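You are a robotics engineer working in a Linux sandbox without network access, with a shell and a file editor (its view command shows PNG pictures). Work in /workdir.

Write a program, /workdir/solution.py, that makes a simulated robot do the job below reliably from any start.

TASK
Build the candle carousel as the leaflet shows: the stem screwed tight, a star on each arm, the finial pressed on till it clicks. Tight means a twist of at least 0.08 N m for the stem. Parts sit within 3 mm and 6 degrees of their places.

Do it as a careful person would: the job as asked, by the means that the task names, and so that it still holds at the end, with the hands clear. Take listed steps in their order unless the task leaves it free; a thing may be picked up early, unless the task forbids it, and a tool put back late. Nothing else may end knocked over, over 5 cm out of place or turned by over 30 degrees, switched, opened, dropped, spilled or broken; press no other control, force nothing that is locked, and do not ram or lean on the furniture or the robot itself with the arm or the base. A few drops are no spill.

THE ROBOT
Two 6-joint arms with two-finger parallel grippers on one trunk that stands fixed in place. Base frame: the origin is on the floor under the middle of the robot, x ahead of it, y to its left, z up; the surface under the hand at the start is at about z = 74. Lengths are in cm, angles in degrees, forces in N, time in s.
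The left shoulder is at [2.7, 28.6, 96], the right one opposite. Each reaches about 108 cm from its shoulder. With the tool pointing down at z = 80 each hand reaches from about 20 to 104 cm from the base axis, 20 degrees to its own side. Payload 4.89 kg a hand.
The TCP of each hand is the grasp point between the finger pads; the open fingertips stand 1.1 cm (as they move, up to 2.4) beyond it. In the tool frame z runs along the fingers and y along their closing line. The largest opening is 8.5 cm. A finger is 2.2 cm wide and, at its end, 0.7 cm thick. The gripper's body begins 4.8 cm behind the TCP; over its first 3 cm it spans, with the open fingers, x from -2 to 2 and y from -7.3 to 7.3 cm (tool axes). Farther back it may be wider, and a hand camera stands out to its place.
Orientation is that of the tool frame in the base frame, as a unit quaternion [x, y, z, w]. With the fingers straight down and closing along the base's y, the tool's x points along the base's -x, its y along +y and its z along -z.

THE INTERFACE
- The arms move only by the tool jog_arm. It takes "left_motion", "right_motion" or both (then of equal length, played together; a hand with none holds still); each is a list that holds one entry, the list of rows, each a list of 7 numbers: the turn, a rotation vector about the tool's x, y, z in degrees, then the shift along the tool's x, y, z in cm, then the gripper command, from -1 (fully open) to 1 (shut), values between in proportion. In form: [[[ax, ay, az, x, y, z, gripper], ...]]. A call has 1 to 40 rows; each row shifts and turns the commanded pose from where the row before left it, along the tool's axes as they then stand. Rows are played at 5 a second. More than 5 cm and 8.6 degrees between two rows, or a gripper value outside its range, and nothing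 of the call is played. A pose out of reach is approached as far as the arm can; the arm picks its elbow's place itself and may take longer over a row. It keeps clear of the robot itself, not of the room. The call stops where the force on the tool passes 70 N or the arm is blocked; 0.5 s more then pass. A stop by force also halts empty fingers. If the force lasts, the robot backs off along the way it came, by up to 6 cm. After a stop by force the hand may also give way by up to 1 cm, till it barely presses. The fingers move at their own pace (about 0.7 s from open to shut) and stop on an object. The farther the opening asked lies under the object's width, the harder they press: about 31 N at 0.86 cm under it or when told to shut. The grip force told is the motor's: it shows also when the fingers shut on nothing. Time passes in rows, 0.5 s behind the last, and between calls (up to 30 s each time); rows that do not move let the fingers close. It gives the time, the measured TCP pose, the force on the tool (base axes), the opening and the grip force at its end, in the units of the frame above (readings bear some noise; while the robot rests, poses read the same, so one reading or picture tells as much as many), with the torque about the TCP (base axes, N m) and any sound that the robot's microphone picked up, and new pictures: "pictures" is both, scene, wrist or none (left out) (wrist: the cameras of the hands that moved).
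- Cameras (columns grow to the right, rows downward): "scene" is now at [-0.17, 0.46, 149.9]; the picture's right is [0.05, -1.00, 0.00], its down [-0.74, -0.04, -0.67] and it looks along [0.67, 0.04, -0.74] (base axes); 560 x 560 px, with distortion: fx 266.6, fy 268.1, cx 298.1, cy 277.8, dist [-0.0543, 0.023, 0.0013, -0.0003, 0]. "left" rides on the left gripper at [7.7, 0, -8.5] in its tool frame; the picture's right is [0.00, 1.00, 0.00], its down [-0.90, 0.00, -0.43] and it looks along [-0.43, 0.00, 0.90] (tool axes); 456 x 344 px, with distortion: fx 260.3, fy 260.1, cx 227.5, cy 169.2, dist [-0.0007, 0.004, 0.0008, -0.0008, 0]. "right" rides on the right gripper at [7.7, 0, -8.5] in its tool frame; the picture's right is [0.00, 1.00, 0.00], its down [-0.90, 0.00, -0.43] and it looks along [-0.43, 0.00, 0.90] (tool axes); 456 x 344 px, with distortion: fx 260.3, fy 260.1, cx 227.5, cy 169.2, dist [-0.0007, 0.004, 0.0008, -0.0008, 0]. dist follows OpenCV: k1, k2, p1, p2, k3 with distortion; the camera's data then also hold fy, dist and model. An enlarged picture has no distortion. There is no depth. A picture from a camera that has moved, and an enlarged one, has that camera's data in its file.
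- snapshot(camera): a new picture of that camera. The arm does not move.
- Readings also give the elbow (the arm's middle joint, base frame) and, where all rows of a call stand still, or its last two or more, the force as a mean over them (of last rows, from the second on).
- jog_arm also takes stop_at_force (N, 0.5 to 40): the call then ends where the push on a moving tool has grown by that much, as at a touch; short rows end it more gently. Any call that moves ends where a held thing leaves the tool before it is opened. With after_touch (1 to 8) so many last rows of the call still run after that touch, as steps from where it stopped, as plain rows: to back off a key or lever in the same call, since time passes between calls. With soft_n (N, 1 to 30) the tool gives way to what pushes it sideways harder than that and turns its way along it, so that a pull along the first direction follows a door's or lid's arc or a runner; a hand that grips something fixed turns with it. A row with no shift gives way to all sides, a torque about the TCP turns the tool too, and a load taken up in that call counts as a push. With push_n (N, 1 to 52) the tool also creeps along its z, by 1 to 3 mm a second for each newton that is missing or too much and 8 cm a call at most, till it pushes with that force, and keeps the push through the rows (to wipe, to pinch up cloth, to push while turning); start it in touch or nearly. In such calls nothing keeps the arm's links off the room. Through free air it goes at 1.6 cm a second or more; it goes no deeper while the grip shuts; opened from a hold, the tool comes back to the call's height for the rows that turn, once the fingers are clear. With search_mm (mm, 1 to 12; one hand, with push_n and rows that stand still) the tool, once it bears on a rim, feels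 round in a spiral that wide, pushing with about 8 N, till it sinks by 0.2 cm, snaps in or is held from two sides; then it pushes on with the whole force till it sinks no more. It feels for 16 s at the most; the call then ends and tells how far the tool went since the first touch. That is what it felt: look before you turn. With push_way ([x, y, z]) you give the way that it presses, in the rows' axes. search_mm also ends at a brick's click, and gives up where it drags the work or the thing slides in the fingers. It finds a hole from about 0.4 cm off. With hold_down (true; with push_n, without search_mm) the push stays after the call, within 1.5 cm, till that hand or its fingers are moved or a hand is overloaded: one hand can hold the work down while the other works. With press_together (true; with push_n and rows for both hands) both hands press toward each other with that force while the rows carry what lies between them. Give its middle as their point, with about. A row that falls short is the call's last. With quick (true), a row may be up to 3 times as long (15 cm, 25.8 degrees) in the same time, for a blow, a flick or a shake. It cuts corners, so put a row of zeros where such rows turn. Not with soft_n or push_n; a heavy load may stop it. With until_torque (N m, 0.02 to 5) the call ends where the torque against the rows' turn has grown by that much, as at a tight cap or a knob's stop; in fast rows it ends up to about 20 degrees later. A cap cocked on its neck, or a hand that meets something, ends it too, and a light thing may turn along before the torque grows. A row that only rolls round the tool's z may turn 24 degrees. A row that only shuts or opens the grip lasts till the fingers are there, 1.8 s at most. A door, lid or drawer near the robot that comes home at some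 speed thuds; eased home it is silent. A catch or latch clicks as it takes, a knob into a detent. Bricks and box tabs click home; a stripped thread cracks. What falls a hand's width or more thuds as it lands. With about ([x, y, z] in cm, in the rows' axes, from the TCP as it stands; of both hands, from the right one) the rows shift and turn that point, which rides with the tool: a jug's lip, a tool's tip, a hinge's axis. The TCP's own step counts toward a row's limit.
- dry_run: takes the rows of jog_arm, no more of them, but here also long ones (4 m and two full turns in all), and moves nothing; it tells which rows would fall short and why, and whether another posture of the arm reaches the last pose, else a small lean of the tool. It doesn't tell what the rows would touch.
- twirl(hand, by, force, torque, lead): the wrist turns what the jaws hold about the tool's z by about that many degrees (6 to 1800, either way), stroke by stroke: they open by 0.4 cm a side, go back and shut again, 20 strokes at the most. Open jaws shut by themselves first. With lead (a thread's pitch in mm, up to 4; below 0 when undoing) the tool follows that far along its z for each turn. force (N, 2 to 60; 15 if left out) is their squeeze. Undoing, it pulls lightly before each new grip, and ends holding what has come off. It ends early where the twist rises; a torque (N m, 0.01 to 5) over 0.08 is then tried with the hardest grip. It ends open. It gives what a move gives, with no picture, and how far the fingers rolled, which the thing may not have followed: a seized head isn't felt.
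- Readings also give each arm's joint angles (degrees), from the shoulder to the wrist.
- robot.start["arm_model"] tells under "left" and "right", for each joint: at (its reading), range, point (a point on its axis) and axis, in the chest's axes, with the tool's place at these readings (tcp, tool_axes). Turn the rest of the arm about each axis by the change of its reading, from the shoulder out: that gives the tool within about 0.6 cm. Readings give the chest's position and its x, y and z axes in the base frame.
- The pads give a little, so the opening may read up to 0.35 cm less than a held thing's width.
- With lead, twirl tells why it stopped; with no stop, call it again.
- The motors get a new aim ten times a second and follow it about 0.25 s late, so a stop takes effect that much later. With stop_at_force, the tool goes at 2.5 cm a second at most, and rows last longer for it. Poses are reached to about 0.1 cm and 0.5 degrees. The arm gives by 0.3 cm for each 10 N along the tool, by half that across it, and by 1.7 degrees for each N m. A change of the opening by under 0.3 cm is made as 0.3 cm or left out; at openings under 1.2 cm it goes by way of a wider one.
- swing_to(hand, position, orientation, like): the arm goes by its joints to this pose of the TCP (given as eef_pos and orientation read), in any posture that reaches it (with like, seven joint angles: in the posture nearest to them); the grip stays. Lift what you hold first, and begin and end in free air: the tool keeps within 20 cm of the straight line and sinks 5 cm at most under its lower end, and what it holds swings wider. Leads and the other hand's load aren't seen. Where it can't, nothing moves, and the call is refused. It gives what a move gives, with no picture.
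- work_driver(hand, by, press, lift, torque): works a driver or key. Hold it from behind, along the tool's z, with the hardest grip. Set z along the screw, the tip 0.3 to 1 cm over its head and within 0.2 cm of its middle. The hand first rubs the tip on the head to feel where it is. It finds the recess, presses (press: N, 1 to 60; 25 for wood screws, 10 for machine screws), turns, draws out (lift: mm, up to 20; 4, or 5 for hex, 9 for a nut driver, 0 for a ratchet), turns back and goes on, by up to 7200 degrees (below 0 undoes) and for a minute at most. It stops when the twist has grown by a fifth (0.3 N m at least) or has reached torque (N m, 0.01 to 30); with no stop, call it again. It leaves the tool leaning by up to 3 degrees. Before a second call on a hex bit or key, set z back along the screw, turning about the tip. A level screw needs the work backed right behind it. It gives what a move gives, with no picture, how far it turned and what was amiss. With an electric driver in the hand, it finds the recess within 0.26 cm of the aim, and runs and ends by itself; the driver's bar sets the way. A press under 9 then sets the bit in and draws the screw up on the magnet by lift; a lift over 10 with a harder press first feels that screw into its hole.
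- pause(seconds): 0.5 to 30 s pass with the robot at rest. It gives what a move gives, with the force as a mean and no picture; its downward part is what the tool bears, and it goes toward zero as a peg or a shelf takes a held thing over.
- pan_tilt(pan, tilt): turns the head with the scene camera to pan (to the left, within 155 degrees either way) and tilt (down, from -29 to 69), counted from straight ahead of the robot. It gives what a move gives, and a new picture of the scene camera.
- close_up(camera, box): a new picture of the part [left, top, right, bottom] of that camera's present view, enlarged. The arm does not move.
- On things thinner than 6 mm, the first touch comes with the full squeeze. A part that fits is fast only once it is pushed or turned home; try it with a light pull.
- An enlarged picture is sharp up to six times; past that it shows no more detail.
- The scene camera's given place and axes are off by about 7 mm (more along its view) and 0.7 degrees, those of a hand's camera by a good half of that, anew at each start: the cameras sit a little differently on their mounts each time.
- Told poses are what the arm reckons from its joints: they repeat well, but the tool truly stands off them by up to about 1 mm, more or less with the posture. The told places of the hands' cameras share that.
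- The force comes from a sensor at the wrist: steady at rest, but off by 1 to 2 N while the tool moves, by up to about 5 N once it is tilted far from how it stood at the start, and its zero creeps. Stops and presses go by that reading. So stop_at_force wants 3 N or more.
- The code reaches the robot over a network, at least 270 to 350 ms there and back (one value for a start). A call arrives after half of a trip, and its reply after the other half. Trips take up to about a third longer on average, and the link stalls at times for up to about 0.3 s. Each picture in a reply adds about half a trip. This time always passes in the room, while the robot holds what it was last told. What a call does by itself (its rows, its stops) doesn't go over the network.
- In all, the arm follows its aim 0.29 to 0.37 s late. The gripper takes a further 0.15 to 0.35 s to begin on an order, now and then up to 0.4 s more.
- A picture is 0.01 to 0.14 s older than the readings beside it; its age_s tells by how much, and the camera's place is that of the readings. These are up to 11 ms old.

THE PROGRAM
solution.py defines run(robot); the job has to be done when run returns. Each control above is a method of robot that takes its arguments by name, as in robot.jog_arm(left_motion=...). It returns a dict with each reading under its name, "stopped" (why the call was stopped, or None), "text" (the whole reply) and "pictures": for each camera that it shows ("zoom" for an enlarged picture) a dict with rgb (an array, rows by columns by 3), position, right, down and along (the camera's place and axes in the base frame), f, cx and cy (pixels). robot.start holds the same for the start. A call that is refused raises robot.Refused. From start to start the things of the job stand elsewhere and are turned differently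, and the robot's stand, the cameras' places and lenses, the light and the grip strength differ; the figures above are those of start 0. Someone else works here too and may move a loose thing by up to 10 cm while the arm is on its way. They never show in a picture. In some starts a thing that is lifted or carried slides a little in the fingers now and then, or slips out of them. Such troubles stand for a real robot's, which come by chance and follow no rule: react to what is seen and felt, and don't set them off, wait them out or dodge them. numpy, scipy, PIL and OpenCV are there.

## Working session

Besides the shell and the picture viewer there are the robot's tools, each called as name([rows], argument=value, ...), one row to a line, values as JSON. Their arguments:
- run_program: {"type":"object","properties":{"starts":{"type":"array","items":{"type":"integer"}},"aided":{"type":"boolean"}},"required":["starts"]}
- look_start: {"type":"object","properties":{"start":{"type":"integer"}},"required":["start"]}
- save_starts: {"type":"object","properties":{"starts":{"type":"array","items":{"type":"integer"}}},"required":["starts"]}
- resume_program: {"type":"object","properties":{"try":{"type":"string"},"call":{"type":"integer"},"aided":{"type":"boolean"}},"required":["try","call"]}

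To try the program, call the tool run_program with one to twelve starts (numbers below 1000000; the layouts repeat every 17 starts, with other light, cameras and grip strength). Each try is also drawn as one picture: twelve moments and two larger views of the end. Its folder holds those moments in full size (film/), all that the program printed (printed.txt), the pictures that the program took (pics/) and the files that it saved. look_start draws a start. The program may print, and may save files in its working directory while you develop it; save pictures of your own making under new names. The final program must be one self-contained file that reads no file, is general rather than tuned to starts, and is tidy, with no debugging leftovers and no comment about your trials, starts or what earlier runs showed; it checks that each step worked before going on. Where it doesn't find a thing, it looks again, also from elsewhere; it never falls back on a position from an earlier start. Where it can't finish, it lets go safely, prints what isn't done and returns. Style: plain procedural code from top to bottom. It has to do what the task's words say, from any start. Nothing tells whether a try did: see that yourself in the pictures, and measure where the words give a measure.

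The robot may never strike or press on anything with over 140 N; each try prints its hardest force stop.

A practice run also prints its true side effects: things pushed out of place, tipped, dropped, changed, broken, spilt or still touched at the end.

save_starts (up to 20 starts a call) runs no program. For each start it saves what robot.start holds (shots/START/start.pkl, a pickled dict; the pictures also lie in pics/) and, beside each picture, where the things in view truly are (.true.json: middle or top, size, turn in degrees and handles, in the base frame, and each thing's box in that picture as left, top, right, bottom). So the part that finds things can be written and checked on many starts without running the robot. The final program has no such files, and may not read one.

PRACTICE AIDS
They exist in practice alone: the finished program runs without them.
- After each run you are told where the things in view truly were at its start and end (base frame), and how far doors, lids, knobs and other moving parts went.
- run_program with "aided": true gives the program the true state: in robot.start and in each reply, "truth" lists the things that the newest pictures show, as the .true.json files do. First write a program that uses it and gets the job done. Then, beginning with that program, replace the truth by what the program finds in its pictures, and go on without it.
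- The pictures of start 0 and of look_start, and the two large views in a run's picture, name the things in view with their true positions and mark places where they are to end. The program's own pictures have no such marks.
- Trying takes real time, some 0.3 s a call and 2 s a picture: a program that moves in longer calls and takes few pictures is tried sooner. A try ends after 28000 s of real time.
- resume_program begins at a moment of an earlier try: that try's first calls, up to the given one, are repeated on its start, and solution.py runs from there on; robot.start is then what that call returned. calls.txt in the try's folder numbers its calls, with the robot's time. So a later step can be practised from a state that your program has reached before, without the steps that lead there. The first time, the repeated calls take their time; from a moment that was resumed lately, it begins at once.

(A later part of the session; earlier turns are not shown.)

```bash
cd /workdir && cat src/50_arms.py src/60_look.py
```

```text
# ---------------------------------------------------------------- moving the arms

DOWN = np.diag([-1.0, 1.0, -1.0])
OPEN = 8.5
UPPER_ARM, FOREARM, TOOL_LENGTH = 42.5, 39.2, 24.2
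SIDE = {"left": 1, "right": -1}
OTHER = {"left": "right", "right": "left"}


def call(control, **arguments):
    try:
        reply = getattr(STATE["robot"], control)(**arguments)
    except STATE["robot"].Refused as refusal:
        raise Setback(f"{control} was refused: {refusal}") from refusal
    if "left_eef_pos" in reply:
        STATE["reading"] = reply
    return reply


def tool(hand):
    reading = STATE["reading"]
    return frame(reading[hand + "_eef_pos"], Rotation.from_quat(reading[hand + "_orientation"]).as_matrix())


def opening(hand):
    return STATE["reading"][hand + "_finger_gap"]


def tool_axes(yaw, lean):
    """Fingers down, leaning forward by lean, with the camera behind them; yaw tells where forward is."""
    return turn([0, 0, yaw]) @ turn([0, -lean, 0]) @ DOWN


def shoulder(hand):
    return np.array([6.0, 42.0 * SIDE[hand], 96.0])


def attitude(hand, pose):
    """The bearing of the arm at a tool pose, and the pitch, side swing and roll of its wrist."""
    wrist = pose[:3, 3] - TOOL_LENGTH * pose[:3, 2] - shoulder(hand)
    bearing = azimuth(wrist) + SIDE[hand] * np.degrees(np.arcsin(13.3 / max(norm(wrist[:2]), 14.0)))
    wrist_turn = Rotation.from_matrix(turn([0, 0, -bearing]) @ pose[:3, :3] @ DOWN)
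    return np.array([bearing, *wrist_turn.as_euler("YXZ", degrees=True)])


def bearing_to(hand, place):
    return attitude(hand, frame(place, DOWN))[0]


def wrist_joint(hand, pose):
    """Where the first two axes of the wrist meet at a tool pose."""
    bearing, pitch, _, _ = attitude(hand, pose)
    return pose[:3, 3] - TOOL_LENGTH * pose[:3, 2] - turn([0, 0, bearing]) @ turn([0, pitch, 0]) @ [10, 0, 0]


def in_reach(hand, pose):
    bearing, _, swing, roll = attitude(hand, pose)
    joint = wrist_joint(hand, pose)
    stretch = np.hypot((joint - shoulder(hand)) @ heading(bearing), joint[2] - shoulder(hand)[2])
    return stretch < 80.3 and joint[2] > TABLE + 10 and abs(swing) < 62 and abs(roll) < 166


def is_steep(pose):
    """Whether a tool pose leans too far for its camera to look down on the work."""
    return pose[2, 2] > -0.8


def way(hand, start, goal, step=4.5):
    """Poses on the straight way to a goal, along which the wrist never rolls through its stop."""
    angles, shift = attitude(hand, start), goal[:3, 3] - start[:3, 3]
    change = attitude(hand, goal) - angles
    count = int(max(1, np.ceil(norm(shift) / step), np.ceil(np.abs(change).sum() / max(2.7, 1.8 * step))))
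    poses = []
    for share in np.arange(1, count + 1) / count:
        bearing, *wrist = angles + share * change
        axes = turn([0, 0, bearing]) @ Rotation.from_euler("YXZ", wrist, degrees=True).as_matrix() @ DOWN
        poses.append(frame(start[:3, 3] + share * shift, axes))
    return poses


def play(hand, poses, **options):
    """Take the tool through these poses; tells whether it got through without being stopped."""
    steps = [inv(before) @ after for before, after in zip([tool(hand)] + poses, poses + poses[-1:])]
    grip = 1 - 2 * STATE["asked"][hand] / OPEN
    rows = [[*map(float, turn_vector(step[:3, :3])), *map(float, step[:3, 3]), grip] for step in steps]
    for row in range(0, len(rows), 40):
        stopped = call("jog_arm", **{hand + "_motion": [rows[row:row + 40]]}, **options)["stopped"]
        check_grip(hand)
        if stopped:
            return False
    return True


def follow(hand, poses, **options):
    make_way(hand, poses[::-2])
    return play(hand, poses, **options)


def move(hand, goal, step=4.5, **options):
    return follow(hand, way(hand, tool(hand), goal, step), **options)


def lift(hand, height, step=2.0):
    return move(hand, shifted(tool(hand), height * UP), step)


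def lower(hand, stages, force=4):
    """Go straight down in stages of (depth, step); tells whether the way ended at a touch."""
    poses = [tool(hand)]
    for depth, step in stages:
        poses += way(hand, poses[-1], shifted(poses[-1], -depth * UP), step) if depth > 0 else []
    return len(poses) > 1 and not follow(hand, poses[1:], stop_at_force=force)


def set_fingers(hand, gap):
    STATE["asked"][hand] = min(gap, OPEN)
    call("jog_arm", **{hand + "_motion": [[[0.0] * 6 + [1 - 2 * STATE["asked"][hand] / OPEN]]]})


def headroom(kind):
    """How far the hand rises from a grip till its fingertips are clear of the part."""
    return PARTS[kind]["shape"]["points"][:, 2].max() - PARTS[kind]["low"] + 1.0


def let_go(hand, set_down=False):
    kind, held = STATE["held"][hand]
    STATE["held"][hand] = None
    if set_down:
        lower(hand, [(tool(hand)[2, 3] - TABLE - 2.7, 0.3)])
    STATE["left at"] = tool(hand) @ held
    set_fingers(hand, STATE["gripped"][hand] + 1.0)
    lift(hand, headroom(kind) + 3.0)


def check_grip(hand):
    """If the load has slipped, set down what the fingers still have of it, and let go."""
    load = STATE["held"][hand]
    if load and opening(hand) < STATE["gripped"][hand] - 0.3:
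        let_go(hand, set_down=opening(hand) > 0.15)
        raise Setback(f"the {load[0]} slipped out of the fingers")


def home_in(hand, goal, point, within):
    """Bring a point of the tool exactly over its place at the goal.

    The big joints move in steps of a millimetre, so the last bit is made up by the wrist."""
    for _ in range(4):
        now = tool(hand)
        miss = carry(goal, point) - carry(now, point)
        if norm(miss) > 0.16 or norm(turn_vector(now[:3, :3].T @ goal[:3, :3])) > 0.8:
            move(hand, goal, 1.0)
        elif norm(miss[:2]) > within:
            joint, (bearing, pitch, _, _) = wrist_joint(hand, now), attitude(hand, now)
            axes = turn([0, 0, bearing]) @ turn([0, pitch, 0])[:, :2]
            levers = np.radians(np.cross(axes.T, carry(now, point) - joint))[:, :2]
            swing = np.clip(np.linalg.lstsq(levers.T, miss[:2], rcond=0.3)[0], -0.6, 0.6)
            follow(hand, [moved(now, frame(joint), [0, 0, 0, *axes @ swing])])
        else:
            return


def hand_body(gap):
    """Balls (x, y, z, radius) in the tool frame that enclose the hand at an opening."""
    tip, half = fingertip(gap), gap / 2
    finger = [(-0.6, half + 0.35, tip - 0.5, 0.55), (0.6, half + 0.35, tip - 0.5, 0.55),
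              (0, half + 0.7, tip - 2.2, 1.2), (0, half + 1.2, tip - 4.6, 1.9), (0, half / 2 + 3.4, -6.5, 2.1)]
    palm = [(0, 0, -10, 4.0), (0, 0, -15, 4.5), (0, 0, -24, 6.5), (4.5, 0, -10.5, 2.5), (8.2, 0, -9.8, 2.8)]
    return np.array(palm + [(x, side * y, z, radius) for x, y, z, radius in finger for side in (-1, 1)])


def arm_body(hand, pose):
    """Balls in the tool frame that enclose the forearm and the wrist at a tool pose."""
    joint, leftward = wrist_joint(hand, pose), heading(attitude(hand, pose)[0] + 90)
    end = joint + 13.3 * SIDE[hand] * leftward
    span = end - shoulder(hand)
    share = 0.5 + (UPPER_ARM ** 2 - FOREARM ** 2) / (2 * span @ span)
    bend = np.sqrt(max(UPPER_ARM ** 2 / (span @ span) - share ** 2, 0))
    elbow = shoulder(hand) + share * span + bend * np.cross(span, leftward)
    centres = np.vstack([np.linspace(elbow, end, 9), np.linspace(end, joint, 4)[1:]])
    return np.pad(carry(inv(pose), centres), ((0, 0), (0, 1)), constant_values=5.5)


def body(hand, pose):
    """Balls in the tool frame that enclose the arm at a tool pose, the hand as it is, and its load."""
    balls = np.vstack([arm_body(hand, pose), hand_body(max(opening(hand), STATE["asked"][hand]))])
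    if STATE["held"][hand] is None:
        return balls
    kind, held = STATE["held"][hand]
    points = extent(kind, held)
    if kind == "stem":
        # Held aslant, its heavy foot sags between the pads.
        levers = norm(carry(pose, points)[:, :2] - carry(pose, 1.8 * UP)[:2], axis=1)
        points = np.vstack([points, points - 0.5 * np.outer(np.maximum(levers - 1.5, 0), pose[2, :3])])
    return np.vstack([balls, np.pad(points, ((0, 0), (0, 1)))])


def carousel():
    """The kinds and poses of the base and of the parts that are on it."""
    if STATE["base"] is None:
        return []
    return [("base", STATE["base"])] + [(kind, STATE["base"] @ seat) for kind, seat in STATE["built"]]


def obstacles(clear_of=None, also=()):
    """The things on the table as drums (x, y, radius, top), save those that enclose clear_of; last the table."""
    drums, known = [], carousel()
    loose = [(kind, pose) for kind, pose in STATE["loose"]
             if kind != "base" or not known or flat_distance(pose[:3, 3], STATE["base"][:3, 3]) > 2]
    for kind, pose in [*loose, *STATE["peg board"], *known, *also]:
        points, middle = extent(kind, pose), middle_of(kind, pose)
        own = [(*middle[:2], norm(points[:, :2] - middle[:2], axis=1).max(), points[:, 2].max())]
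        if kind in ("base", "board"):
            own = [(*carry(pose, (x, y, 0))[:2], radius, pose[2, 3] + top)
                   for x, y, _, radius, _, top in PARTS[kind]["shape"]["solids"]]
        if clear_of is not None and points[:, 2].min() < clear_of[2] + 3:
            own = [drum for drum in own if flat_distance(drum, clear_of) > drum[2] or drum[3] < clear_of[2]]
        drums += own
    return np.array(drums + [(0, 0, 1000, TABLE)])


def clearance(pose, balls, drums):
    """The least gap between balls that ride with the tool and the drums."""
    centres, radii = carry(pose, balls[:, :3])[:, None], balls[:, 3:]
    beside = norm(centres[..., :2] - drums[:, :2], axis=2) - drums[:, 2]
    above = centres[..., 2] - drums[:, 3]
    outside = np.hypot(np.maximum(beside, 0), np.maximum(above, 0))
    return float(np.min(outside - radii, initial=np.inf))


def make_way(hand, poses):
    """Send the other hand aside if this arm would come near it at these tool poses."""
    other = OTHER[hand]
    aside, theirs = frame((56, 52 * SIDE[other], 108), DOWN), body(other, tool(other))
    for pose in poses if flat_distance(tool(other)[:3, 3], aside[:3, 3]) > 2 else ():
        mine = body(hand, pose)
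        apart = norm(carry(pose, mine[:, :3])[:, None] - carry(tool(other), theirs[:, :3]), axis=2)
        if np.min(apart - mine[:, 3:] - theirs[:, 3]) < 3:
            STATE["asked"][other] = OPEN
            play(other, route(other, aside)[::-3][::-1])
            return


def route(hand, goal, also=()):
    """Poses on a way to a goal that rises over what is in the way. A load stays low for as long as it can."""
    start, drums, loaded = tool(hand), obstacles(also=also), STATE["held"][hand] is not None
    line, levels = [start] + way(hand, start, goal, 1.5), []
    for pose in line:
        raised = shifted(pose, min(start[2, 3] - pose[2, 3], 0) * UP) if loaded else pose
        while raised[2, 3] < 116 and clearance(raised, body(hand, raised), drums) < 1.5:
            raised = shifted(raised, 0.5 * UP)
        levels.append(raised[2, 3])
    levels = [max(levels[max(k - 1, 0):k + 2]) for k in range(len(line))]
    levels = np.minimum(np.maximum.accumulate(levels), np.maximum.accumulate(levels[::-1])[::-1])
    corners = [start] + [shifted(pose, (level - pose[2, 3]) * UP) for pose, level in zip(line, levels)] + [goal]
    return [pose for before, after in zip(corners, corners[1:]) for pose in way(hand, before, after, 1.5)]


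def travel(hand, goal, gap=None, also=()):
    """Go to a goal in free air: slowly with a load, else with the fingers going to a gap on the way."""
    if STATE["at work"] == OTHER[hand]:
        park(OTHER[hand])
    STATE["at work"], loaded = hand, STATE["held"][hand] is not None
    if gap is not None and not loaded:
        STATE["asked"][hand] = min(gap, OPEN)
    poses = route(hand, goal, also)
    if not follow(hand, poses if loaded else poses[::-3][::-1]) or norm(tool(hand)[:3, 3] - goal[:3, 3]) > 1.0:
        raise Setback(f"the {hand} hand did not get where it was sent")


def lookouts(hand):
    """Poses from which a hand overlooks the table; it waits at the first."""
    places = [(70, 29, 109, -4, 9), (74, 12, 106, 0, 5), (62, 36, 104, -10, 15), (84, 26, 101, 0, 10)]
    return [frame((x, SIDE[hand] * y, z), tool_axes(SIDE[hand] * yaw, lean)) for x, y, z, yaw, lean in places]


def park(hand):
    travel(hand, lookouts(hand)[0], OPEN)
    STATE["at work"] = None


# ---------------------------------------------------------------- looking with the hand cameras

LOOKS_ALONG = np.array([-0.43, 0.0, 0.903])
NOMINAL_MOUNT = frame((7.7, 0, -8.5), np.column_stack([(0, 1, 0), (-0.903, 0, -0.43), LOOKS_ALONG]))
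SEEN, PLAINLY_SEEN = 0.35, 0.48


def finger_boxes(gap):
    """Boxes in the tool frame that enclose the fingers."""
    tip, half = fingertip(gap), gap / 2
    finger = [((-1.1, half + 0.04, tip - 3.8), (1.12, half + 0.7, tip + 0.02)),
              ((-0.9, half + 0.6, tip - 4.0), (0.9, half + 1.7, tip - 0.8)),
              ((-2.0, half + 0.04, -12.0), (2.0, half + 3.2, tip - 3.8))]
    return [np.multiply(box, [1, side, 1]) for box in finger for side in (-1, 1)]


def close_up(hand, camera, points, margin):
    """An enlarged view of some points, with a margin round them, from a hand's camera at this pose."""
    wide = STATE["robot"].start["pictures"][hand]
    size = np.array(wide["rgb"].shape[1::-1])
    pixels = project({"camera": camera, "f": wide["f"], "middle": np.array([wide["cx"], wide["cy"]])}, points)
    pad = margin * wide["f"] / norm(np.mean(points, axis=0) - camera[:3, 3])
    low, high = np.clip(pixels.min(axis=0) - pad, 0, size), np.clip(pixels.max(axis=0) + pad, 0, size)
    half = size / 2 * max(1 / 6, *((high - low) / size))
    middle = np.clip((low + high) / 2, half, size - half)
    box = [float(edge) for edge in np.round([*(middle - half), *(middle + half)], 1)]
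    return make_view(call("close_up", camera=hand, box=box)["pictures"]["zoom"], camera)


def calibrate(hand):
    """Find how a camera really sits on its hand, from where it sees the open finger pads."""
    pads = [pad_shape(opening(hand), side) for side in (-1, 1)]
    wide = make_view(call("snapshot", camera=hand)["pictures"][hand], NOMINAL_MOUNT)
    slack = [1, 1, 1, 0.5, 0.5, 0.5]
    guesses = [frame(depth * LOOKS_ALONG) for depth in spread(1.5, 0.15)]
    rough, _ = match(join(*pads), wide, guesses, 1.6, slack, np.eye(4), tries=6)
    pairs = [(pad, close_up(hand, NOMINAL_MOUNT, carry(rough, pad["points"]), 0.3)) for pad in pads]
    fits = [refine(pairs, frame(rough[:3, 3] + depth * LOOKS_ALONG), np.eye(4), slack) for depth in spread(0.12, 0.06)]
    scores = [min(support(pad, fit, view) for pad, view in pairs) for fit in fits]
    STATE["mount"][hand] = inv(fits[np.argmax(scores)]) @ NOMINAL_MOUNT
    return max(scores) > 0.45


def look(hand, points, margin):
    """An enlarged view of some points that knows what the fingers hide."""
    view = close_up(hand, tool(hand) @ STATE["mount"][hand], points, margin)
    view["boxes"] = [(tool(hand), finger_boxes(opening(hand)))]
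    return view


def viewpoint(hand, place, distance, swing=0, also=()):
    """A pose in reach and in free air from which the hand's camera looks at a place."""
    drums = obstacles(also=also)
    for farther, aside, back, lean in product((0, 12), spread(40, 20), range(0, 12, 3), (10, 20, 30, 40)):
        axes = tool_axes(bearing_to(hand, place) + swing + aside, lean)
        pose = frame(place - axes @ (NOMINAL_MOUNT[:3, 3] + (distance + farther + back) * LOOKS_ALONG), axes)
        if in_reach(hand, pose) and clearance(pose, body(hand, pose), drums) > 1.5:
            return pose
    raise Setback(f"the {hand} hand cannot get a view of the place")


def face(hand, place, distance=17):
    """Bring a hand's camera to bear on a place, unless the hand is over it already."""
    if is_steep(tool(hand)) or flat_distance(tool(hand)[:3, 3], place) > 6:
        travel(hand, viewpoint(hand, place, distance))


def overlook(hand):
    view = make_view(call("snapshot", camera=hand)["pictures"][hand], tool(hand) @ STATE["mount"][hand])
    return {**view, "colours": colours(view), "charts": {}}


def survey(views):
    """Spot the things on the table in the views of both hands."""
    built, allowed = [kind for kind, _ in STATE["built"]], table_top(views)
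    STATE["loose"] = []
    for kind, count, yaws in (("stand", 1, range(90, 270, 4)), ("base", 1, [0]), ("tea light", 3, [0]),
                              ("fan", 1, [0]), ("stem", 1, [0]), ("crown", 1, range(0, 120, 6)), ("finial", 1, [0])):
        for _ in range(count - built.count(kind)):
            pose = spot(views, patterns()[kind], yaws, allowed)
            if pose is None:
                break
            found = [(kind, pose)] if kind != "stand" else board(pose, 22) + [
                (name, pose @ frame((0, y, 0))) for name in ("post", "star") for y in (7, 0, -7)]
            for name, place in found:
                STATE["loose"].append((name, shifted(place, PARTS[name]["rest"] * UP)))
                paint_out(views, extent(*STATE["loose"][-1]))
            for name, place in carousel() if kind == "base" else ():
                paint_out(views, extent(name, place) + pose[:3, 3] - STATE["base"][:3, 3])
    ends = [pose[:3, 3] for kind, pose in STATE["loose"] if kind in ("stem", "fan")]
    if len(ends) == 2 and abs(flat_distance(*ends) - 22) < 2:
        STATE["peg board"] = board(upright([*np.mean(ends, axis=0)[:2], TABLE], azimuth(ends[1] - ends[0]) + 90), 27)


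def overview():
    """Park both hands and take their views of the table."""
    for hand in HANDS:
        park(hand)
    return [overlook(hand) for hand in HANDS]


def begin_step():
    """Survey the table, and keep the views to tell later what has changed."""
    STATE.update({"views before": overview(), "taken": [], "mishaps": [], "left at": None})
    survey(STATE["views before"])


def sightings(hand, kind):
    """Where things of a kind have been spotted. When these are used up, look again, also from elsewhere."""
    for lookout in [None] + lookouts(hand):
        if lookout is not None:
            travel(hand, lookout, OPEN)
            survey([overlook(either) for either in HANDS])
        yield from [pose for name, pose in STATE["loose"] if name == kind]


def forget(pose):
    STATE["loose"] = [thing for thing in STATE["loose"] if thing[1] is not pose]


def screens(hand, kind, pose):
    """The solids that may hide a part: those of the carousel and of the hand's load, but not its own."""
    things = carousel()
    if STATE["held"][hand]:
        things.append((STATE["held"][hand][0], tool(hand) @ STATE["held"][hand][1]))
    things = [thing for thing in things if thing[0] != kind or norm(thing[1][:3, 3] - pose[:3, 3]) > 1.5]
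    return [(place, PARTS[name]["shape"]["solids"] + PARTS[name].get("shade", [])) for name, place in things]


def look_at(hand, kind, pose, margin):
    """An enlarged view of a part that knows what hides it."""
    return {**look(hand, extent(kind, pose), margin), "screens": screens(hand, kind, pose)}


def slack_of(kind, pose, tilt):
    """How far a measured part may be off the guess, in upright axes."""
    if is_lying(pose):
        return [2, 2, 0.15, tilt, tilt, 5]
    return [2, 2, 0.15, tilt, tilt, 5 if PARTS[kind]["period"] else 0]


def sight(hand, kind, guess, reach, spin=0.0, tilt=0.3, least=SEEN):
    """Measure a part that is within reach of a guess, spun and tilted by up to so much; None if it isn't there."""
    yaws = spread(spin if is_lying(guess) else min(spin, PARTS[kind]["period"] / 2), 4)
    view = look_at(hand, kind, guess, reach + (1.0 if kind == "star" else 0.4))
    away = heading(azimuth(guess[:3, 3] - view["camera"][:3, 3]))
    guesses = [moved(guess @ frame(axes=turn([0, tip, 0])), frame(guess[:3, 3]), [*step * away, 0, 0, yaw])
               for yaw in yaws for step in spread(reach, 0.6) for tip in spread(tilt if kind == "star" else 0, 2)]
    pose, score = match(PARTS[kind]["shape"], view, guesses, reach, slack_of(kind, guess, tilt))
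    return pose if score > least else None


def measure_load(hand):
    """Measure how the part lies in the fingers now, since it may have slid; returns its pose."""
    kind, held = STATE["held"][hand]
    part, pose = PARTS[kind], tool(hand) @ held
    askew = kind == "stem" and is_steep(inv(held))
    view = {**look_at(hand, kind, pose, 0.9), "searched": askew}
    about = upright(carry(inv(held), (fingertip(part["width"]) - 1) * UP) * UP, azimuth(held[1, :3]) - 90)
    turns = product(spread(6 if askew else 0, 2), spread(32 if askew else 20, 4), spread(12 if part["period"] else 0, 4))
    guesses = [moved(pose, pose @ about, [0, 0, -drop, *angles]) for angles in turns for drop in (0, 0.4)]
    slack = np.array([1, 0.05, 1, 2 if askew else 1, 10, 4 if part["period"] else 0])
    fit = match(part["shape"], view, guesses, 0.9, slack, about)
    if kind in ("stem", "star", "finial"):
        # One camera tells the distance of a slim part poorly, so that is kept unless another fits clearly better.
        ray = carry(inv(pose @ about), view["camera"][:3, 3])
        slack[2 if abs(ray[2]) > 1.4 * abs(ray[0]) else 0] = 0.003
        kept = match(part["shape"], view, guesses, 0.9, slack, about)
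        fit = fit if fit[1] > kept[1] + 0.1 else kept
    if fit[1] < SEEN:
        raise Setback(f"the {kind} can't be made out in the fingers")
    STATE["held"][hand] = (kind, inv(tool(hand)) @ fit[0])
    return fit[0]


def seat_of(kind):
    """Where a part that has been put on sits, in the frame of the base; None before that."""
    return next((seat for name, seat in STATE["built"] if name == kind), None)


def note_seat(kind, seat):
    """Note where a part on the base sits now; the stars go round with the crown."""
    change, riders = seat @ inv(seat_of(kind)), ("crown", "star") if kind == "crown" else (kind,)
    STATE["built"] = [(name, change @ old if name in riders else old) for name, old in STATE["built"]]


def measure_base(hand):
    """Measure the base again, together with the stem once that is tight; tells whether it is still there."""
    pose = sight(hand, "base", STATE["base"], 0.6, spin=4, tilt=0.1)
    if pose is None:
        return False
    STATE["base"] = pose
    if STATE["tight"]:
        stem = pose @ seat_of("stem")
        stem = refine([(PARTS["stem"]["shape"], look_at(hand, "stem", stem, 0.6))], stem, stem,
                      [0.02, 0.02, 0.02, 0.2, 0.2, 0], reaches=(3, 2, 1.2, 1.2))
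        STATE["base"] = stem @ inv(seat_of("stem"))
    return True


def measure_crown(hand):
    """Measure the crown on the stem, where it spins and rocks freely; tells whether it is still there."""
    pose = sight(hand, "crown", STATE["base"] @ seat_of("crown"), 0.5, spin=60, tilt=3)
    if pose is not None:
        note_seat("crown", inv(STATE["base"]) @ pose)
    return pose is not None


def find_base(hand):
    """Find the base, wherever it has been moved to."""
    yaw = 0 if STATE["base"] is None else yaw_of(STATE["base"])
    for guess in sightings(hand, "base"):
        forget(guess)
        STATE["base"] = upright(guess[:3, 3], yaw)
        travel(hand, viewpoint(hand, guess[:3, 3], 24))
        pose = sight(hand, "base", STATE["base"], 1.8, spin=60, tilt=0.1)
        if pose is not None:
            STATE["base"] = pose
            return
    raise Setback("the base was not found")
```

```bash
cd /workdir && cat src/65_stray.py src/70_handle.py
```

```text
# ---------------------------------------------------------------- finding parts that got away


def table_room(also_free=False):
    """For each cell how far the bare table reached all round it at the start of the step."""
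    free = bare_table(STATE["views before"]) | also_free
    return CELL * cv2.distanceTransform(free.astype(np.uint8), cv2.DIST_L2, 5)


def changed_places(views):
    """The places where these views differ from those at the start of the step, the plainest first."""
    total, near = np.zeros(CHART.shape[:2], np.float32), np.ones((3, 3), np.uint8)
    cells = np.dstack([CHART, np.full(total.shape, TABLE + 0.8)])
    for before, now in zip(STATE["views before"], views):
        old, new = (np.log(sample(cv2.GaussianBlur(view["rgb"], (0, 0), 1.0), project(view, cells)) + 8)
                    for view in (before, now))
        old, new = (colour - 0.6 * colour.mean(axis=2, keepdims=True) for colour in (old, new))
        change = norm(np.maximum(0, np.maximum(new - cv2.dilate(old, near), cv2.erode(old, near) - new)), axis=2)
        unexplained = np.pad(np.ones(np.subtract(now["rgb"].shape[:2], 8), np.float32), 4)
        for kind, pose in STATE["taken"] + [thing for thing in carousel() if thing[0] != "base"]:
            blank(unexplained, project(now, extent(kind, pose)))
        total = np.maximum(total, change * sample(unexplained, project(now, cells)))
    total, places = cv2.GaussianBlur(np.clip(total - 0.04, 0, 0.3), (0, 0), 2.5) * (cells[..., 0] < 103), []
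    while len(places) < 5 and total.max() > 0.01:
        place = cells[np.unravel_index(np.argmax(total), total.shape)]
        total[norm(cells - place, axis=2) < 4.5] = 0
        places.append(place)
    return places


def resting_poses(kind, place):
    """Poses in which a part may rest on the table with its middle over a place."""
    shape, period, poses = PARTS[kind]["shape"], PARTS[kind]["period"], []
    for tip in PARTS[kind]["lies"]:
        yaws = range(0, 360, 10 if period else 5) if tip else [0]
        for yaw, roll in product(yaws, range(0, period or 1, 30 if tip else 8)):
            axes = turn([0, 0, yaw]) @ turn([0, tip, 0]) @ turn([0, 0, roll])
            lowest = (shape["points"] @ axes[2]).min()
            poses.append(frame([*(place - axes @ shape["middle"])[:2], TABLE - lowest], axes))
    return poses


def recognise(shape, view, poses, reach):
    """The best fit of a shape that lies about as in one of many poses, and its support."""
    ray = carry(poses[0], shape["middle"]) - view["camera"][:3, 3]
    ray /= norm(ray)
    searched, turns = {**view, "searched": True}, np.vstack([np.zeros(3), np.eye(3), -np.eye(3)])
    depths = np.linspace(-2.4, 0.9, np.clip(1200 // len(poses), 3, 10))
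    guesses, likely = [shifted(pose, depth * ray) for pose in poses for depth in depths], []
    for angle, slide in ((12, reach), (8, 1.0), (5, 1.0), (3, 1.0)):
        slides = sorted(((*best_slide(shape, guess, searched, slide), guess) for guess in guesses), key=first)
        poses = [shifted(guess, shift) for _, shift, guess in slides[-2 * angle:]]
        guesses = [moved(pose, frame(carry(pose, shape["middle"])), [*depth * angle * ray, *angle * way])
                   for pose in poses for way in turns for depth in (0, -0.08, 0.08)]
        likely += poses
    fits = [match(shape, either, likely[::-1], reach / 2, [2, 2, 2, 6, 6, 5], tries=12)[0] for either in (view, searched)]
    pose = max(fits, key=lambda fit: support(shape, fit, view) + 3 * support(shape, fit, searched))
    return pose, support(shape, pose, view)


def search_place(hand, kind, place):
    """Look at a place from two sides for a part that lies there anyhow; returns its pose or None."""
    shape, reach = PARTS[kind]["shape"], 5.0 if kind in ("stem", "crown", "fan") else 3.0
    travel(hand, viewpoint(hand, place, 14 + 2 * reach), OPEN)
    poses = resting_poses(kind, place)
    view = {**look(hand, np.vstack([extent(kind, pose) for pose in poses]), reach),
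            "screens": screens(hand, kind, poses[0])}
    pose, score = recognise(shape, view, poses, reach)
    if score < SEEN or any(name == kind and norm((inv(other) @ pose)[:3, 3]) < 1.5 for name, other in carousel()):
        return None
    views, fits, slack = [], [pose], [1, 1, 1, 4, 4, 5]
    for swing in (-35, 35):
        also = [(kind, fits[-1])]
        travel(hand, viewpoint(hand, middle_of(kind, fits[-1]), 12 + reach, swing, also), also=also)
        views.append(look_at(hand, kind, fits[-1], reach / 2))
        fits.append(match(shape, views[-1], fits[-1:], reach / 2, slack)[0])
    for view in views:
        fits.append(match(shape, view, fits[-1:], 1.0, slack)[0])
    pose = triangulate(shape, views, fits[-2:])
    together = min(support(shape, pose, view) for view in views)
    apart = min(support(shape, fit, view) for fit, view in zip(fits[-2:], views))
    return pose if together > SEEN or apart > PLAINLY_SEEN else None


def hands_for(kind, place):
    """The hands that can work at a place, first the one that is better placed for a part there."""
    hands = sorted(HANDS, key=lambda hand: -SIDE[hand] * place[1] - 16 * (hand == PARTS[kind]["hand"]))
    return [hand for hand in hands if SIDE[hand] * place[1] > -20]


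def retrieve(kind, goal):
    """Look for a part that has got away: on its seat, where it was taken, and wherever the table has changed."""
    views = overview()
    last, places = STATE["left at"], changed_places(views)
    survey(views)
    STATE["loose"] = [thing for thing in STATE["loose"] if thing[0] != kind or kind in ("tea light", "star")]
    if last is not None:
        places.append(np.array([*last[:2, 3], TABLE + 0.8]))
        for guess in [goal] + [pose for _, pose in STATE["taken"][-1:]]:
            if flat_distance(guess[:3, 3], last[:3, 3]) < 6:
                hand = hands_for(kind, guess[:3, 3])[0]
                swing = wrap(yaw_of(guess) + 180 - bearing_to(hand, guess[:3, 3])) if kind == "star" else 0
                travel(hand, viewpoint(hand, middle_of(kind, guess), 17, np.clip(swing, -120, 120)))
                pose = sight(hand, kind, guess, 1.0, spin=180, tilt=4, least=PLAINLY_SEEN)
                if pose is not None:
                    return pose
    for place in places:
        with suppress(Setback):
            pose = search_place(hands_for(kind, place)[0], kind, place)
            if pose is not None:
                return pose
    return None
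# ---------------------------------------------------------------- taking and placing parts

# How much wider than a part the fingers open for it.
SPARE = 1.5

# How far aside of, below and above its seat a part may seem to be when it is in it.
LEEWAY = {"tea light": (0.5, 0.3, 0.42), "star": (0.45, 0.6, 0.45), "finial": (0.25, 0.3, 0.42)}


def grip_pose(width, low, yaw, lean, beyond=None):
    """The tool's pose when it grips the z axis of a frame, with the pads' lowest corner at the height low.

    The pads are centred on that axis, or end at the distance beyond past it."""
    sine, cosine = abs(np.sin(np.radians(lean))), np.cos(np.radians(lean))
    ahead = 1.2 * sine * cosine if beyond is None else beyond - 0.6 + 0.6 * sine - 0.5 * cosine
    tip = np.sign(lean) * ahead * heading(yaw) + (low + 0.6 - 0.6 * cosine + 0.7 * sine) * UP
    axes = tool_axes(yaw, lean)
    return frame(tip - fingertip(width) * axes[:, 2], axes)


def grasps(kind, pose, leans):
    """The grips on a part in its own frame, each with a cost. One that lies is taken from its top's side."""
    width, low = PARTS[kind]["width"], PARTS[kind]["low"]
    if not is_lying(pose):
        yaws = range(160, 201, 10) if kind == "star" else range(0, 360, 15)
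        return [(rank / 4, grip_pose(width, low, yaw, lean)) for rank, lean in enumerate(leans) for yaw in yaws]
    downward, levels = azimuth(-pose[2, :3]), (6.0, 7.0, 8.0) if kind == "stem" else (low,)
    return [(abs(lean - 55) / 20 - beyond + (level - levels[0]) / 2,
             grip_pose(width, level, downward + 90 - 90 * side, side * lean, beyond))
            for level, lean, side, beyond in product(levels, range(25, 81, 5), (1, -1), (0.8, 0.65, 0.5, 0.35))]


def surroundings(kind, pose):
    """The obstacles round a part, and last the level that it rests on."""
    drums = obstacles(middle_of(kind, pose))
    if is_lying(pose):
        drums[-1, 3] = max(TABLE, extent(kind, pose)[:, 2].min() - 0.05)
    return drums


def strain(hand, grip, width, rise, drums):
    """How awkward a tool pose is; infinite if the hand has no room there, or no reach to rise from it."""
    if not (in_reach(hand, grip) and in_reach(hand, shifted(grip, rise * UP))):
        return np.inf
    opened, shut = hand_body(width + SPARE), hand_body(width)
    if clearance(grip, np.vstack([opened, shut]), drums) < 0.07 or clearance(grip, arm_body(hand, grip), drums) < 1:
        return np.inf
    room = clearance(grip, opened, drums[drums[:, 3] > carry(grip, (0, 0, fingertip(width + SPARE)))[2]])
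    misses = sum(norm((grip - missed)[:3] * [4, 4, 4, 1]) < 3 for missed in STATE["missed grips"])
    return abs(attitude(hand, grip)[3]) / 90 + 2 * max(0, 1.5 - room) + 8 * max(0, 0.5 - room) + 2 * misses


def part_strain(hand, kind, grip, drums):
    return strain(hand, grip, PARTS[kind]["width"], max(headroom(kind), PARTS[kind]["entry"]) + 3.5, drums)


def turn_off(kind, pose, goal):
    """By how much a part is turned away from how it should face."""
    return wrap(yaw_of(pose) - yaw_of(goal), PARTS[kind].get("pitch", 360)) if PARTS[kind]["period"] else 0.0


def seatings(kind, goal):
    """The poses in which a part can be put on at its goal. If need be, a star goes on facing sideways."""
    return [spun(goal, yaw) for yaw in (spread(105, 15) if kind == "star" else range(0, 360, PARTS[kind]["pitch"]))]


def easiest(hand, kind, places, grasp):
    """The least strain of a grip at any of these turns of one place, and that turn's index."""
    drums, offs = obstacles(places[0][:3, 3]), [abs(turn_off(kind, place, places[0])) for place in places]
    return min((part_strain(hand, kind, place @ grasp, drums) + (5 + off / 90 if off > 1 else 0), index)
               for index, (place, off) in enumerate(zip(places, offs)))


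def choose_grasp(hand, kind, pose, places=(), leans=(15, 20, 10, 25, 5, 30, 0, 35)):
    """The grip that suits a part both where it is and at one of the places where it is to go, or None."""
    drums, best = surroundings(kind, pose), (np.inf, None)
    options = [(cost + part_strain(hand, kind, pose @ grasp, drums), grasp) for cost, grasp in grasps(kind, pose, leans)]
    for cost, grasp in sorted(options, key=first):
        if cost < best[0]:
            best = min(best, (cost + (easiest(hand, kind, places, grasp)[0] if places else 0), grasp), key=first)
    return best[1]


def choose_hand(kind, pose, goal):
    """The hand that can take a part to its goal, and its grip; None for both if neither can."""
    for hand in hands_for(kind, middle_of(kind, pose)):
        grasp = choose_grasp(hand, kind, pose, seatings(kind, goal))
        if grasp is not None:
            return hand, grasp
    return None, None


def find(kind):
    """Go over a part that waits to be used and measure it; returns its pose or None."""
    for guess in sightings(PARTS[kind]["hand"], kind):
        for hand in hands_for(kind, middle_of(kind, guess)):
            grasp = choose_grasp(hand, kind, guess)
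            if grasp is not None:
                travel(hand, shifted(guess @ grasp, (headroom(kind) + 3.5) * UP), PARTS[kind]["width"] + SPARE)
                pose = sight(hand, kind, guess, 1.4, spin=60 if kind == "fan" else 16)
                forget(guess)
                if pose is None and STATE["mishaps"] and kind != "star":
                    pose = search_place(hand, kind, middle_of(kind, guess))
                if pose is not None:
                    return pose
                break
    return None


def locate(kind, goal):
    """The pose of the next part of a kind. One that has just got away goes first."""
    pose = None if STATE["left at"] is None else retrieve(kind, goal)
    if pose is None:
        pose = find(kind)
    if pose is None and STATE["left at"] is None:
        pose = retrieve(kind, goal)
    if pose is None:
        raise Setback(f"the {kind} was not found")
    return pose


def take_hold(hand, kind, pose, grasp, width=None):
    """Bring the fingers round a part, see that it is still there, and close them on it."""
    width, STATE["left at"] = width or PARTS[kind]["width"], pose
    if grasp is None:
        raise Setback(f"no grip on the {kind} is in reach")
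    travel(hand, shifted(pose @ grasp, headroom(kind) * UP), width + SPARE, also=[(kind, pose)])
    seen = sight(hand, kind, pose, 0.6, spin=4) if move(hand, pose @ grasp, 0.5, stop_at_force=5) else None
    if seen is not None:
        if is_lying(pose):
            seen[2, 3] = max(seen[2, 3], pose[2, 3] - 0.05)
        home_in(hand, seen @ grasp, (0, 0, fingertip(width)), 0.08)
        held = inv(tool(hand)) @ seen
        set_fingers(hand, 0)
        if -0.45 < opening(hand) - width < 0.3:
            STATE["held"][hand], STATE["gripped"][hand] = (kind, held), opening(hand)
            return
        set_fingers(hand, width + SPARE)
    STATE["missed grips"].append(pose @ grasp)
    lift(hand, headroom(kind) + 2)
    raise Setback(f"the {kind} was not where the fingers came down")


def any_grip(hand, kind, pose):
    """The easiest grip from above on a lying part, and the width that it spans."""
    drums, options = surroundings(kind, pose), [(np.inf, None, None)]
    for point, yaw, width, drawback in SPANS.get(kind, ()):
        span = upright(carry(pose, point), azimuth(pose[:3, 2]) + yaw)
        depths = [depth for depth in (span[2, 3] - drums[-1, 3] - 0.2, 0.5, 0.3) if depth > 0.2]
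        for depth, flip, lean, aside in product(depths, (0, 180), spread(45, 15), spread(0.7, 0.7)):
            grip = span @ frame((aside, 0, 0)) @ grip_pose(width, -depth, flip, lean)
            cost = drawback + abs(lean) / 45 + abs(aside) - 2 * min(depth, 0.7)
            options.append((cost + strain(hand, grip, width, 5, drums), inv(pose) @ grip, width))
    return min(options, key=first)[1:]


def lay_out(kind, pose, goal):
    """Move a part that lies awkwardly to a free place, turned so that it can be taken; returns its new pose."""
    middle, drums, free = middle_of(kind, pose), obstacles(), CHART[::5, ::5][table_room()[::5, ::5] > 5]
    balls, drop = np.pad(PARTS[kind]["shape"]["points"], ((0, 0), (0, 1))), TABLE - extent(kind, pose)[:, 2].min()
    for hand in hands_for(kind, middle):
        grasp, width = any_grip(hand, kind, pose)
        places = [] if grasp is None else sorted(free, key=lambda place: flat_distance(place, (70, 22 * SIDE[hand])))
        for place, yaw in product(places[:60], spread(180, 45)):
            there = moved(pose, frame(middle), [*(place - middle[:2]), drop, 0, 0, yaw])
            if (clearance(there, balls, drums[:-1]) > 3 and in_reach(hand, there @ grasp)
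                    and choose_grasp(hand, kind, there, seatings(kind, goal)) is not None):
                take_hold(hand, kind, pose, grasp, width)
                travel(hand, shifted(there @ grasp, 1.6 * UP))
                let_go(hand, set_down=True)
                return search_place(hand, kind, middle_of(kind, there))
    # Others of its kind go first then, which makes room.
    STATE["left at"] = None
    STATE["loose"].append((kind, pose))
    raise Setback(f"no grip on the {kind} is in reach")


def pick_up(kind, pose, goal):
    """Take a part with a hand and a grip that suit its goal, and draw it off what it rests on."""
    hand, grasp = choose_hand(kind, pose, goal)
    if hand is None and is_lying(pose):
        pose = lay_out(kind, pose, goal)
        if pose is None:
            raise Setback(f"the {kind} did not stay where it was laid")
        hand, grasp = choose_hand(kind, pose, goal)
    take_hold(hand, kind, pose, grasp)
    STATE["taken"].append((kind, pose))
    height = extent(kind, pose)[:, 2].min() - TABLE
    lift(hand, 1.7 if height < 0.6 else 2.6 if height < 6 else PARTS[kind]["entry"] + 1, 0.6)
    if kind == "star" and not is_lying(pose):
        move(hand, shifted(tool(hand), 3 * pose[:3, 0]), 1.5)


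def put_back(hand):
    """Set the held part down where it was taken."""
    grip = STATE["taken"][-1][1] @ inv(STATE["held"][hand][1])
    travel(hand, shifted(grip, 3 * UP))
    let_go(hand, set_down=True)
    STATE["missed grips"].append(grip)


def is_seated(kind, pose, goal):
    """Whether a part is at its goal, leaving its turn about the upright aside."""
    aside, below, above = LEEWAY.get(kind, (0.25, 0.3, 0.3))
    return (flat_distance(pose[:3, 3], goal[:3, 3]) < aside and -below < pose[2, 3] - goal[2, 3] < above
            and tilt_of(pose) < (7 if kind == "star" else 5.5))


def turn_back(hand, place, off):
    """Undo a turn of the held part about the upright through a place, as far as the wrist can, and let go."""
    poses = []
    for angle in np.linspace(0, off, 3 + int(abs(off) / 3))[1:] if abs(off) > 1.5 else ():
        turned = moved(tool(hand), frame(place), [0, 0, 0, 0, 0, -angle])
        if abs(attitude(hand, turned)[3]) > 170:
            break
        poses.append(turned)
    follow(hand, poses)
    let_go(hand)


def leave_facing(hand, goal):
    """Turn the held part on its pin till it faces as its goal does, and let go."""
    kind, held = STATE["held"][hand]
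    pose = tool(hand) @ held
    turn_back(hand, pose[:3, 3], turn_off(kind, pose, goal))


def measure_seat(hand, over):
    """From about over a seat, measure what the held part is to go onto; tells whether that is still there."""
    kind, poses = STATE["held"][hand][0], [over]
    if kind == "star":
        poses = [shifted(over @ frame((0, side, 0)), 1.5 * UP) for side in (-4.5, 4.5, -3, 3)]
    poses = [pose for pose in poses if in_reach(hand, pose) and not is_steep(pose)]
    if poses:
        travel(hand, min(poses[:2], key=lambda pose: norm(pose[:3, 3] - tool(hand)[:3, 3])))
    else:
        travel(hand, viewpoint(hand, carry(STATE["base"], (11.6 if kind == "star" else 3) * UP), 20))
    return measure_crown(hand) if kind == "star" else measure_base(hand)


def slide_on(hand, goal):
    """Lower the held part, a little harder if it binds on the way; tells whether that ended at a touch."""
    kind, held = STATE["held"][hand]
    entry, beyond = PARTS[kind]["entry"], 0.7 if kind == "star" else 0.4
    touched = lower(hand, [(0.8, 0.13), (entry - 0.7, 0.35), (min(entry - 0.4, 0.3) + beyond, 0.1)])
    for force in (6, 9):
        height = (tool(hand) @ held)[2, 3] - goal[2, 3]
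        if 0.25 < height < entry - 0.7:
            touched = lower(hand, [(height - 0.3, 0.25), (0.3 + beyond, 0.1)], force)
    return touched


def put_on(hand, seat):
    """Put the held part on its seat and let go. If it catches, try a little to each side."""
    kind = STATE["held"][hand][0]
    entry = PARTS[kind]["entry"]
    for nudge in ((0, 0), (-0.1, 0), (0.1, 0), (0, 0.1), (0, -0.1), (0, 0), (-0.24, 0), (0.24, 0)):
        grasp = inv(STATE["held"][hand][1])
        cost, index = easiest(hand, kind, seatings(kind, seat()), grasp)
        if cost == np.inf:
            put_back(hand)
            raise Setback(f"the seat of the {kind} is out of reach with this grip")
        if not measure_seat(hand, shifted(seatings(kind, seat())[index], (entry + 3.5) * UP) @ grasp):
            find_base(hand)
            continue
        goal = seatings(kind, seat())[index]
        if is_steep(goal @ grasp):
            travel(hand, shifted(goal, (entry + 5) * UP) @ grasp)
        measure_load(hand)
        held = STATE["held"][hand][1]
        start = shifted(goal @ inv(held), [0, 0, entry + 0.4])
        start = shifted(start, turn([0, 0, azimuth(start[:3, 1]) + 90]) @ [*nudge, 0])
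        if kind == "star" or is_steep(start):
            move(hand, shifted(start, 3.5 * UP), 1.5)
        if move(hand, start, 0.5, stop_at_force=5):
            home_in(hand, start, held[:3, 3], 0.03)
            touched = slide_on(hand, goal)
            if is_seated(kind, measure_load(hand), goal) and touched:
                leave_facing(hand, goal)
                return
        lift(hand, entry + 2, 1.0)
    raise Setback(f"the {kind} would not go on")


def true_up(hand, kind, seat):
    """See that a part sits on its seat and turn it there if it faces wrong; returns its pose."""
    facing = STATE["left at"] if kind == "star" else seat()
    for attempt in range(6):
        face(hand, middle_of(kind, seat()))
        if kind == "star":
            measure_crown(hand)
        goal = seat()
        pose = sight(hand, kind, upright(goal[:3, 3], yaw_of(facing)), 0.6, spin=24 if kind == "star" else 60, tilt=4)
        if pose is None or not is_seated(kind, pose, goal):
            raise Setback(f"the {kind} does not sit in its place")
        off = turn_off(kind, pose, goal)
        if abs(off) < 3 or attempt > 2 and abs(off) < 5:
            return pose
        places = [spun(pose, -share * off) for share in (1, 0.7, 0.4, 0.1)]
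        take_hold(hand, kind, pose, choose_grasp(hand, kind, pose, places))
        measure_load(hand)
        leave_facing(hand, goal)
        facing = STATE["left at"]
    raise Setback(f"the {kind} would not stay turned as it should")
```

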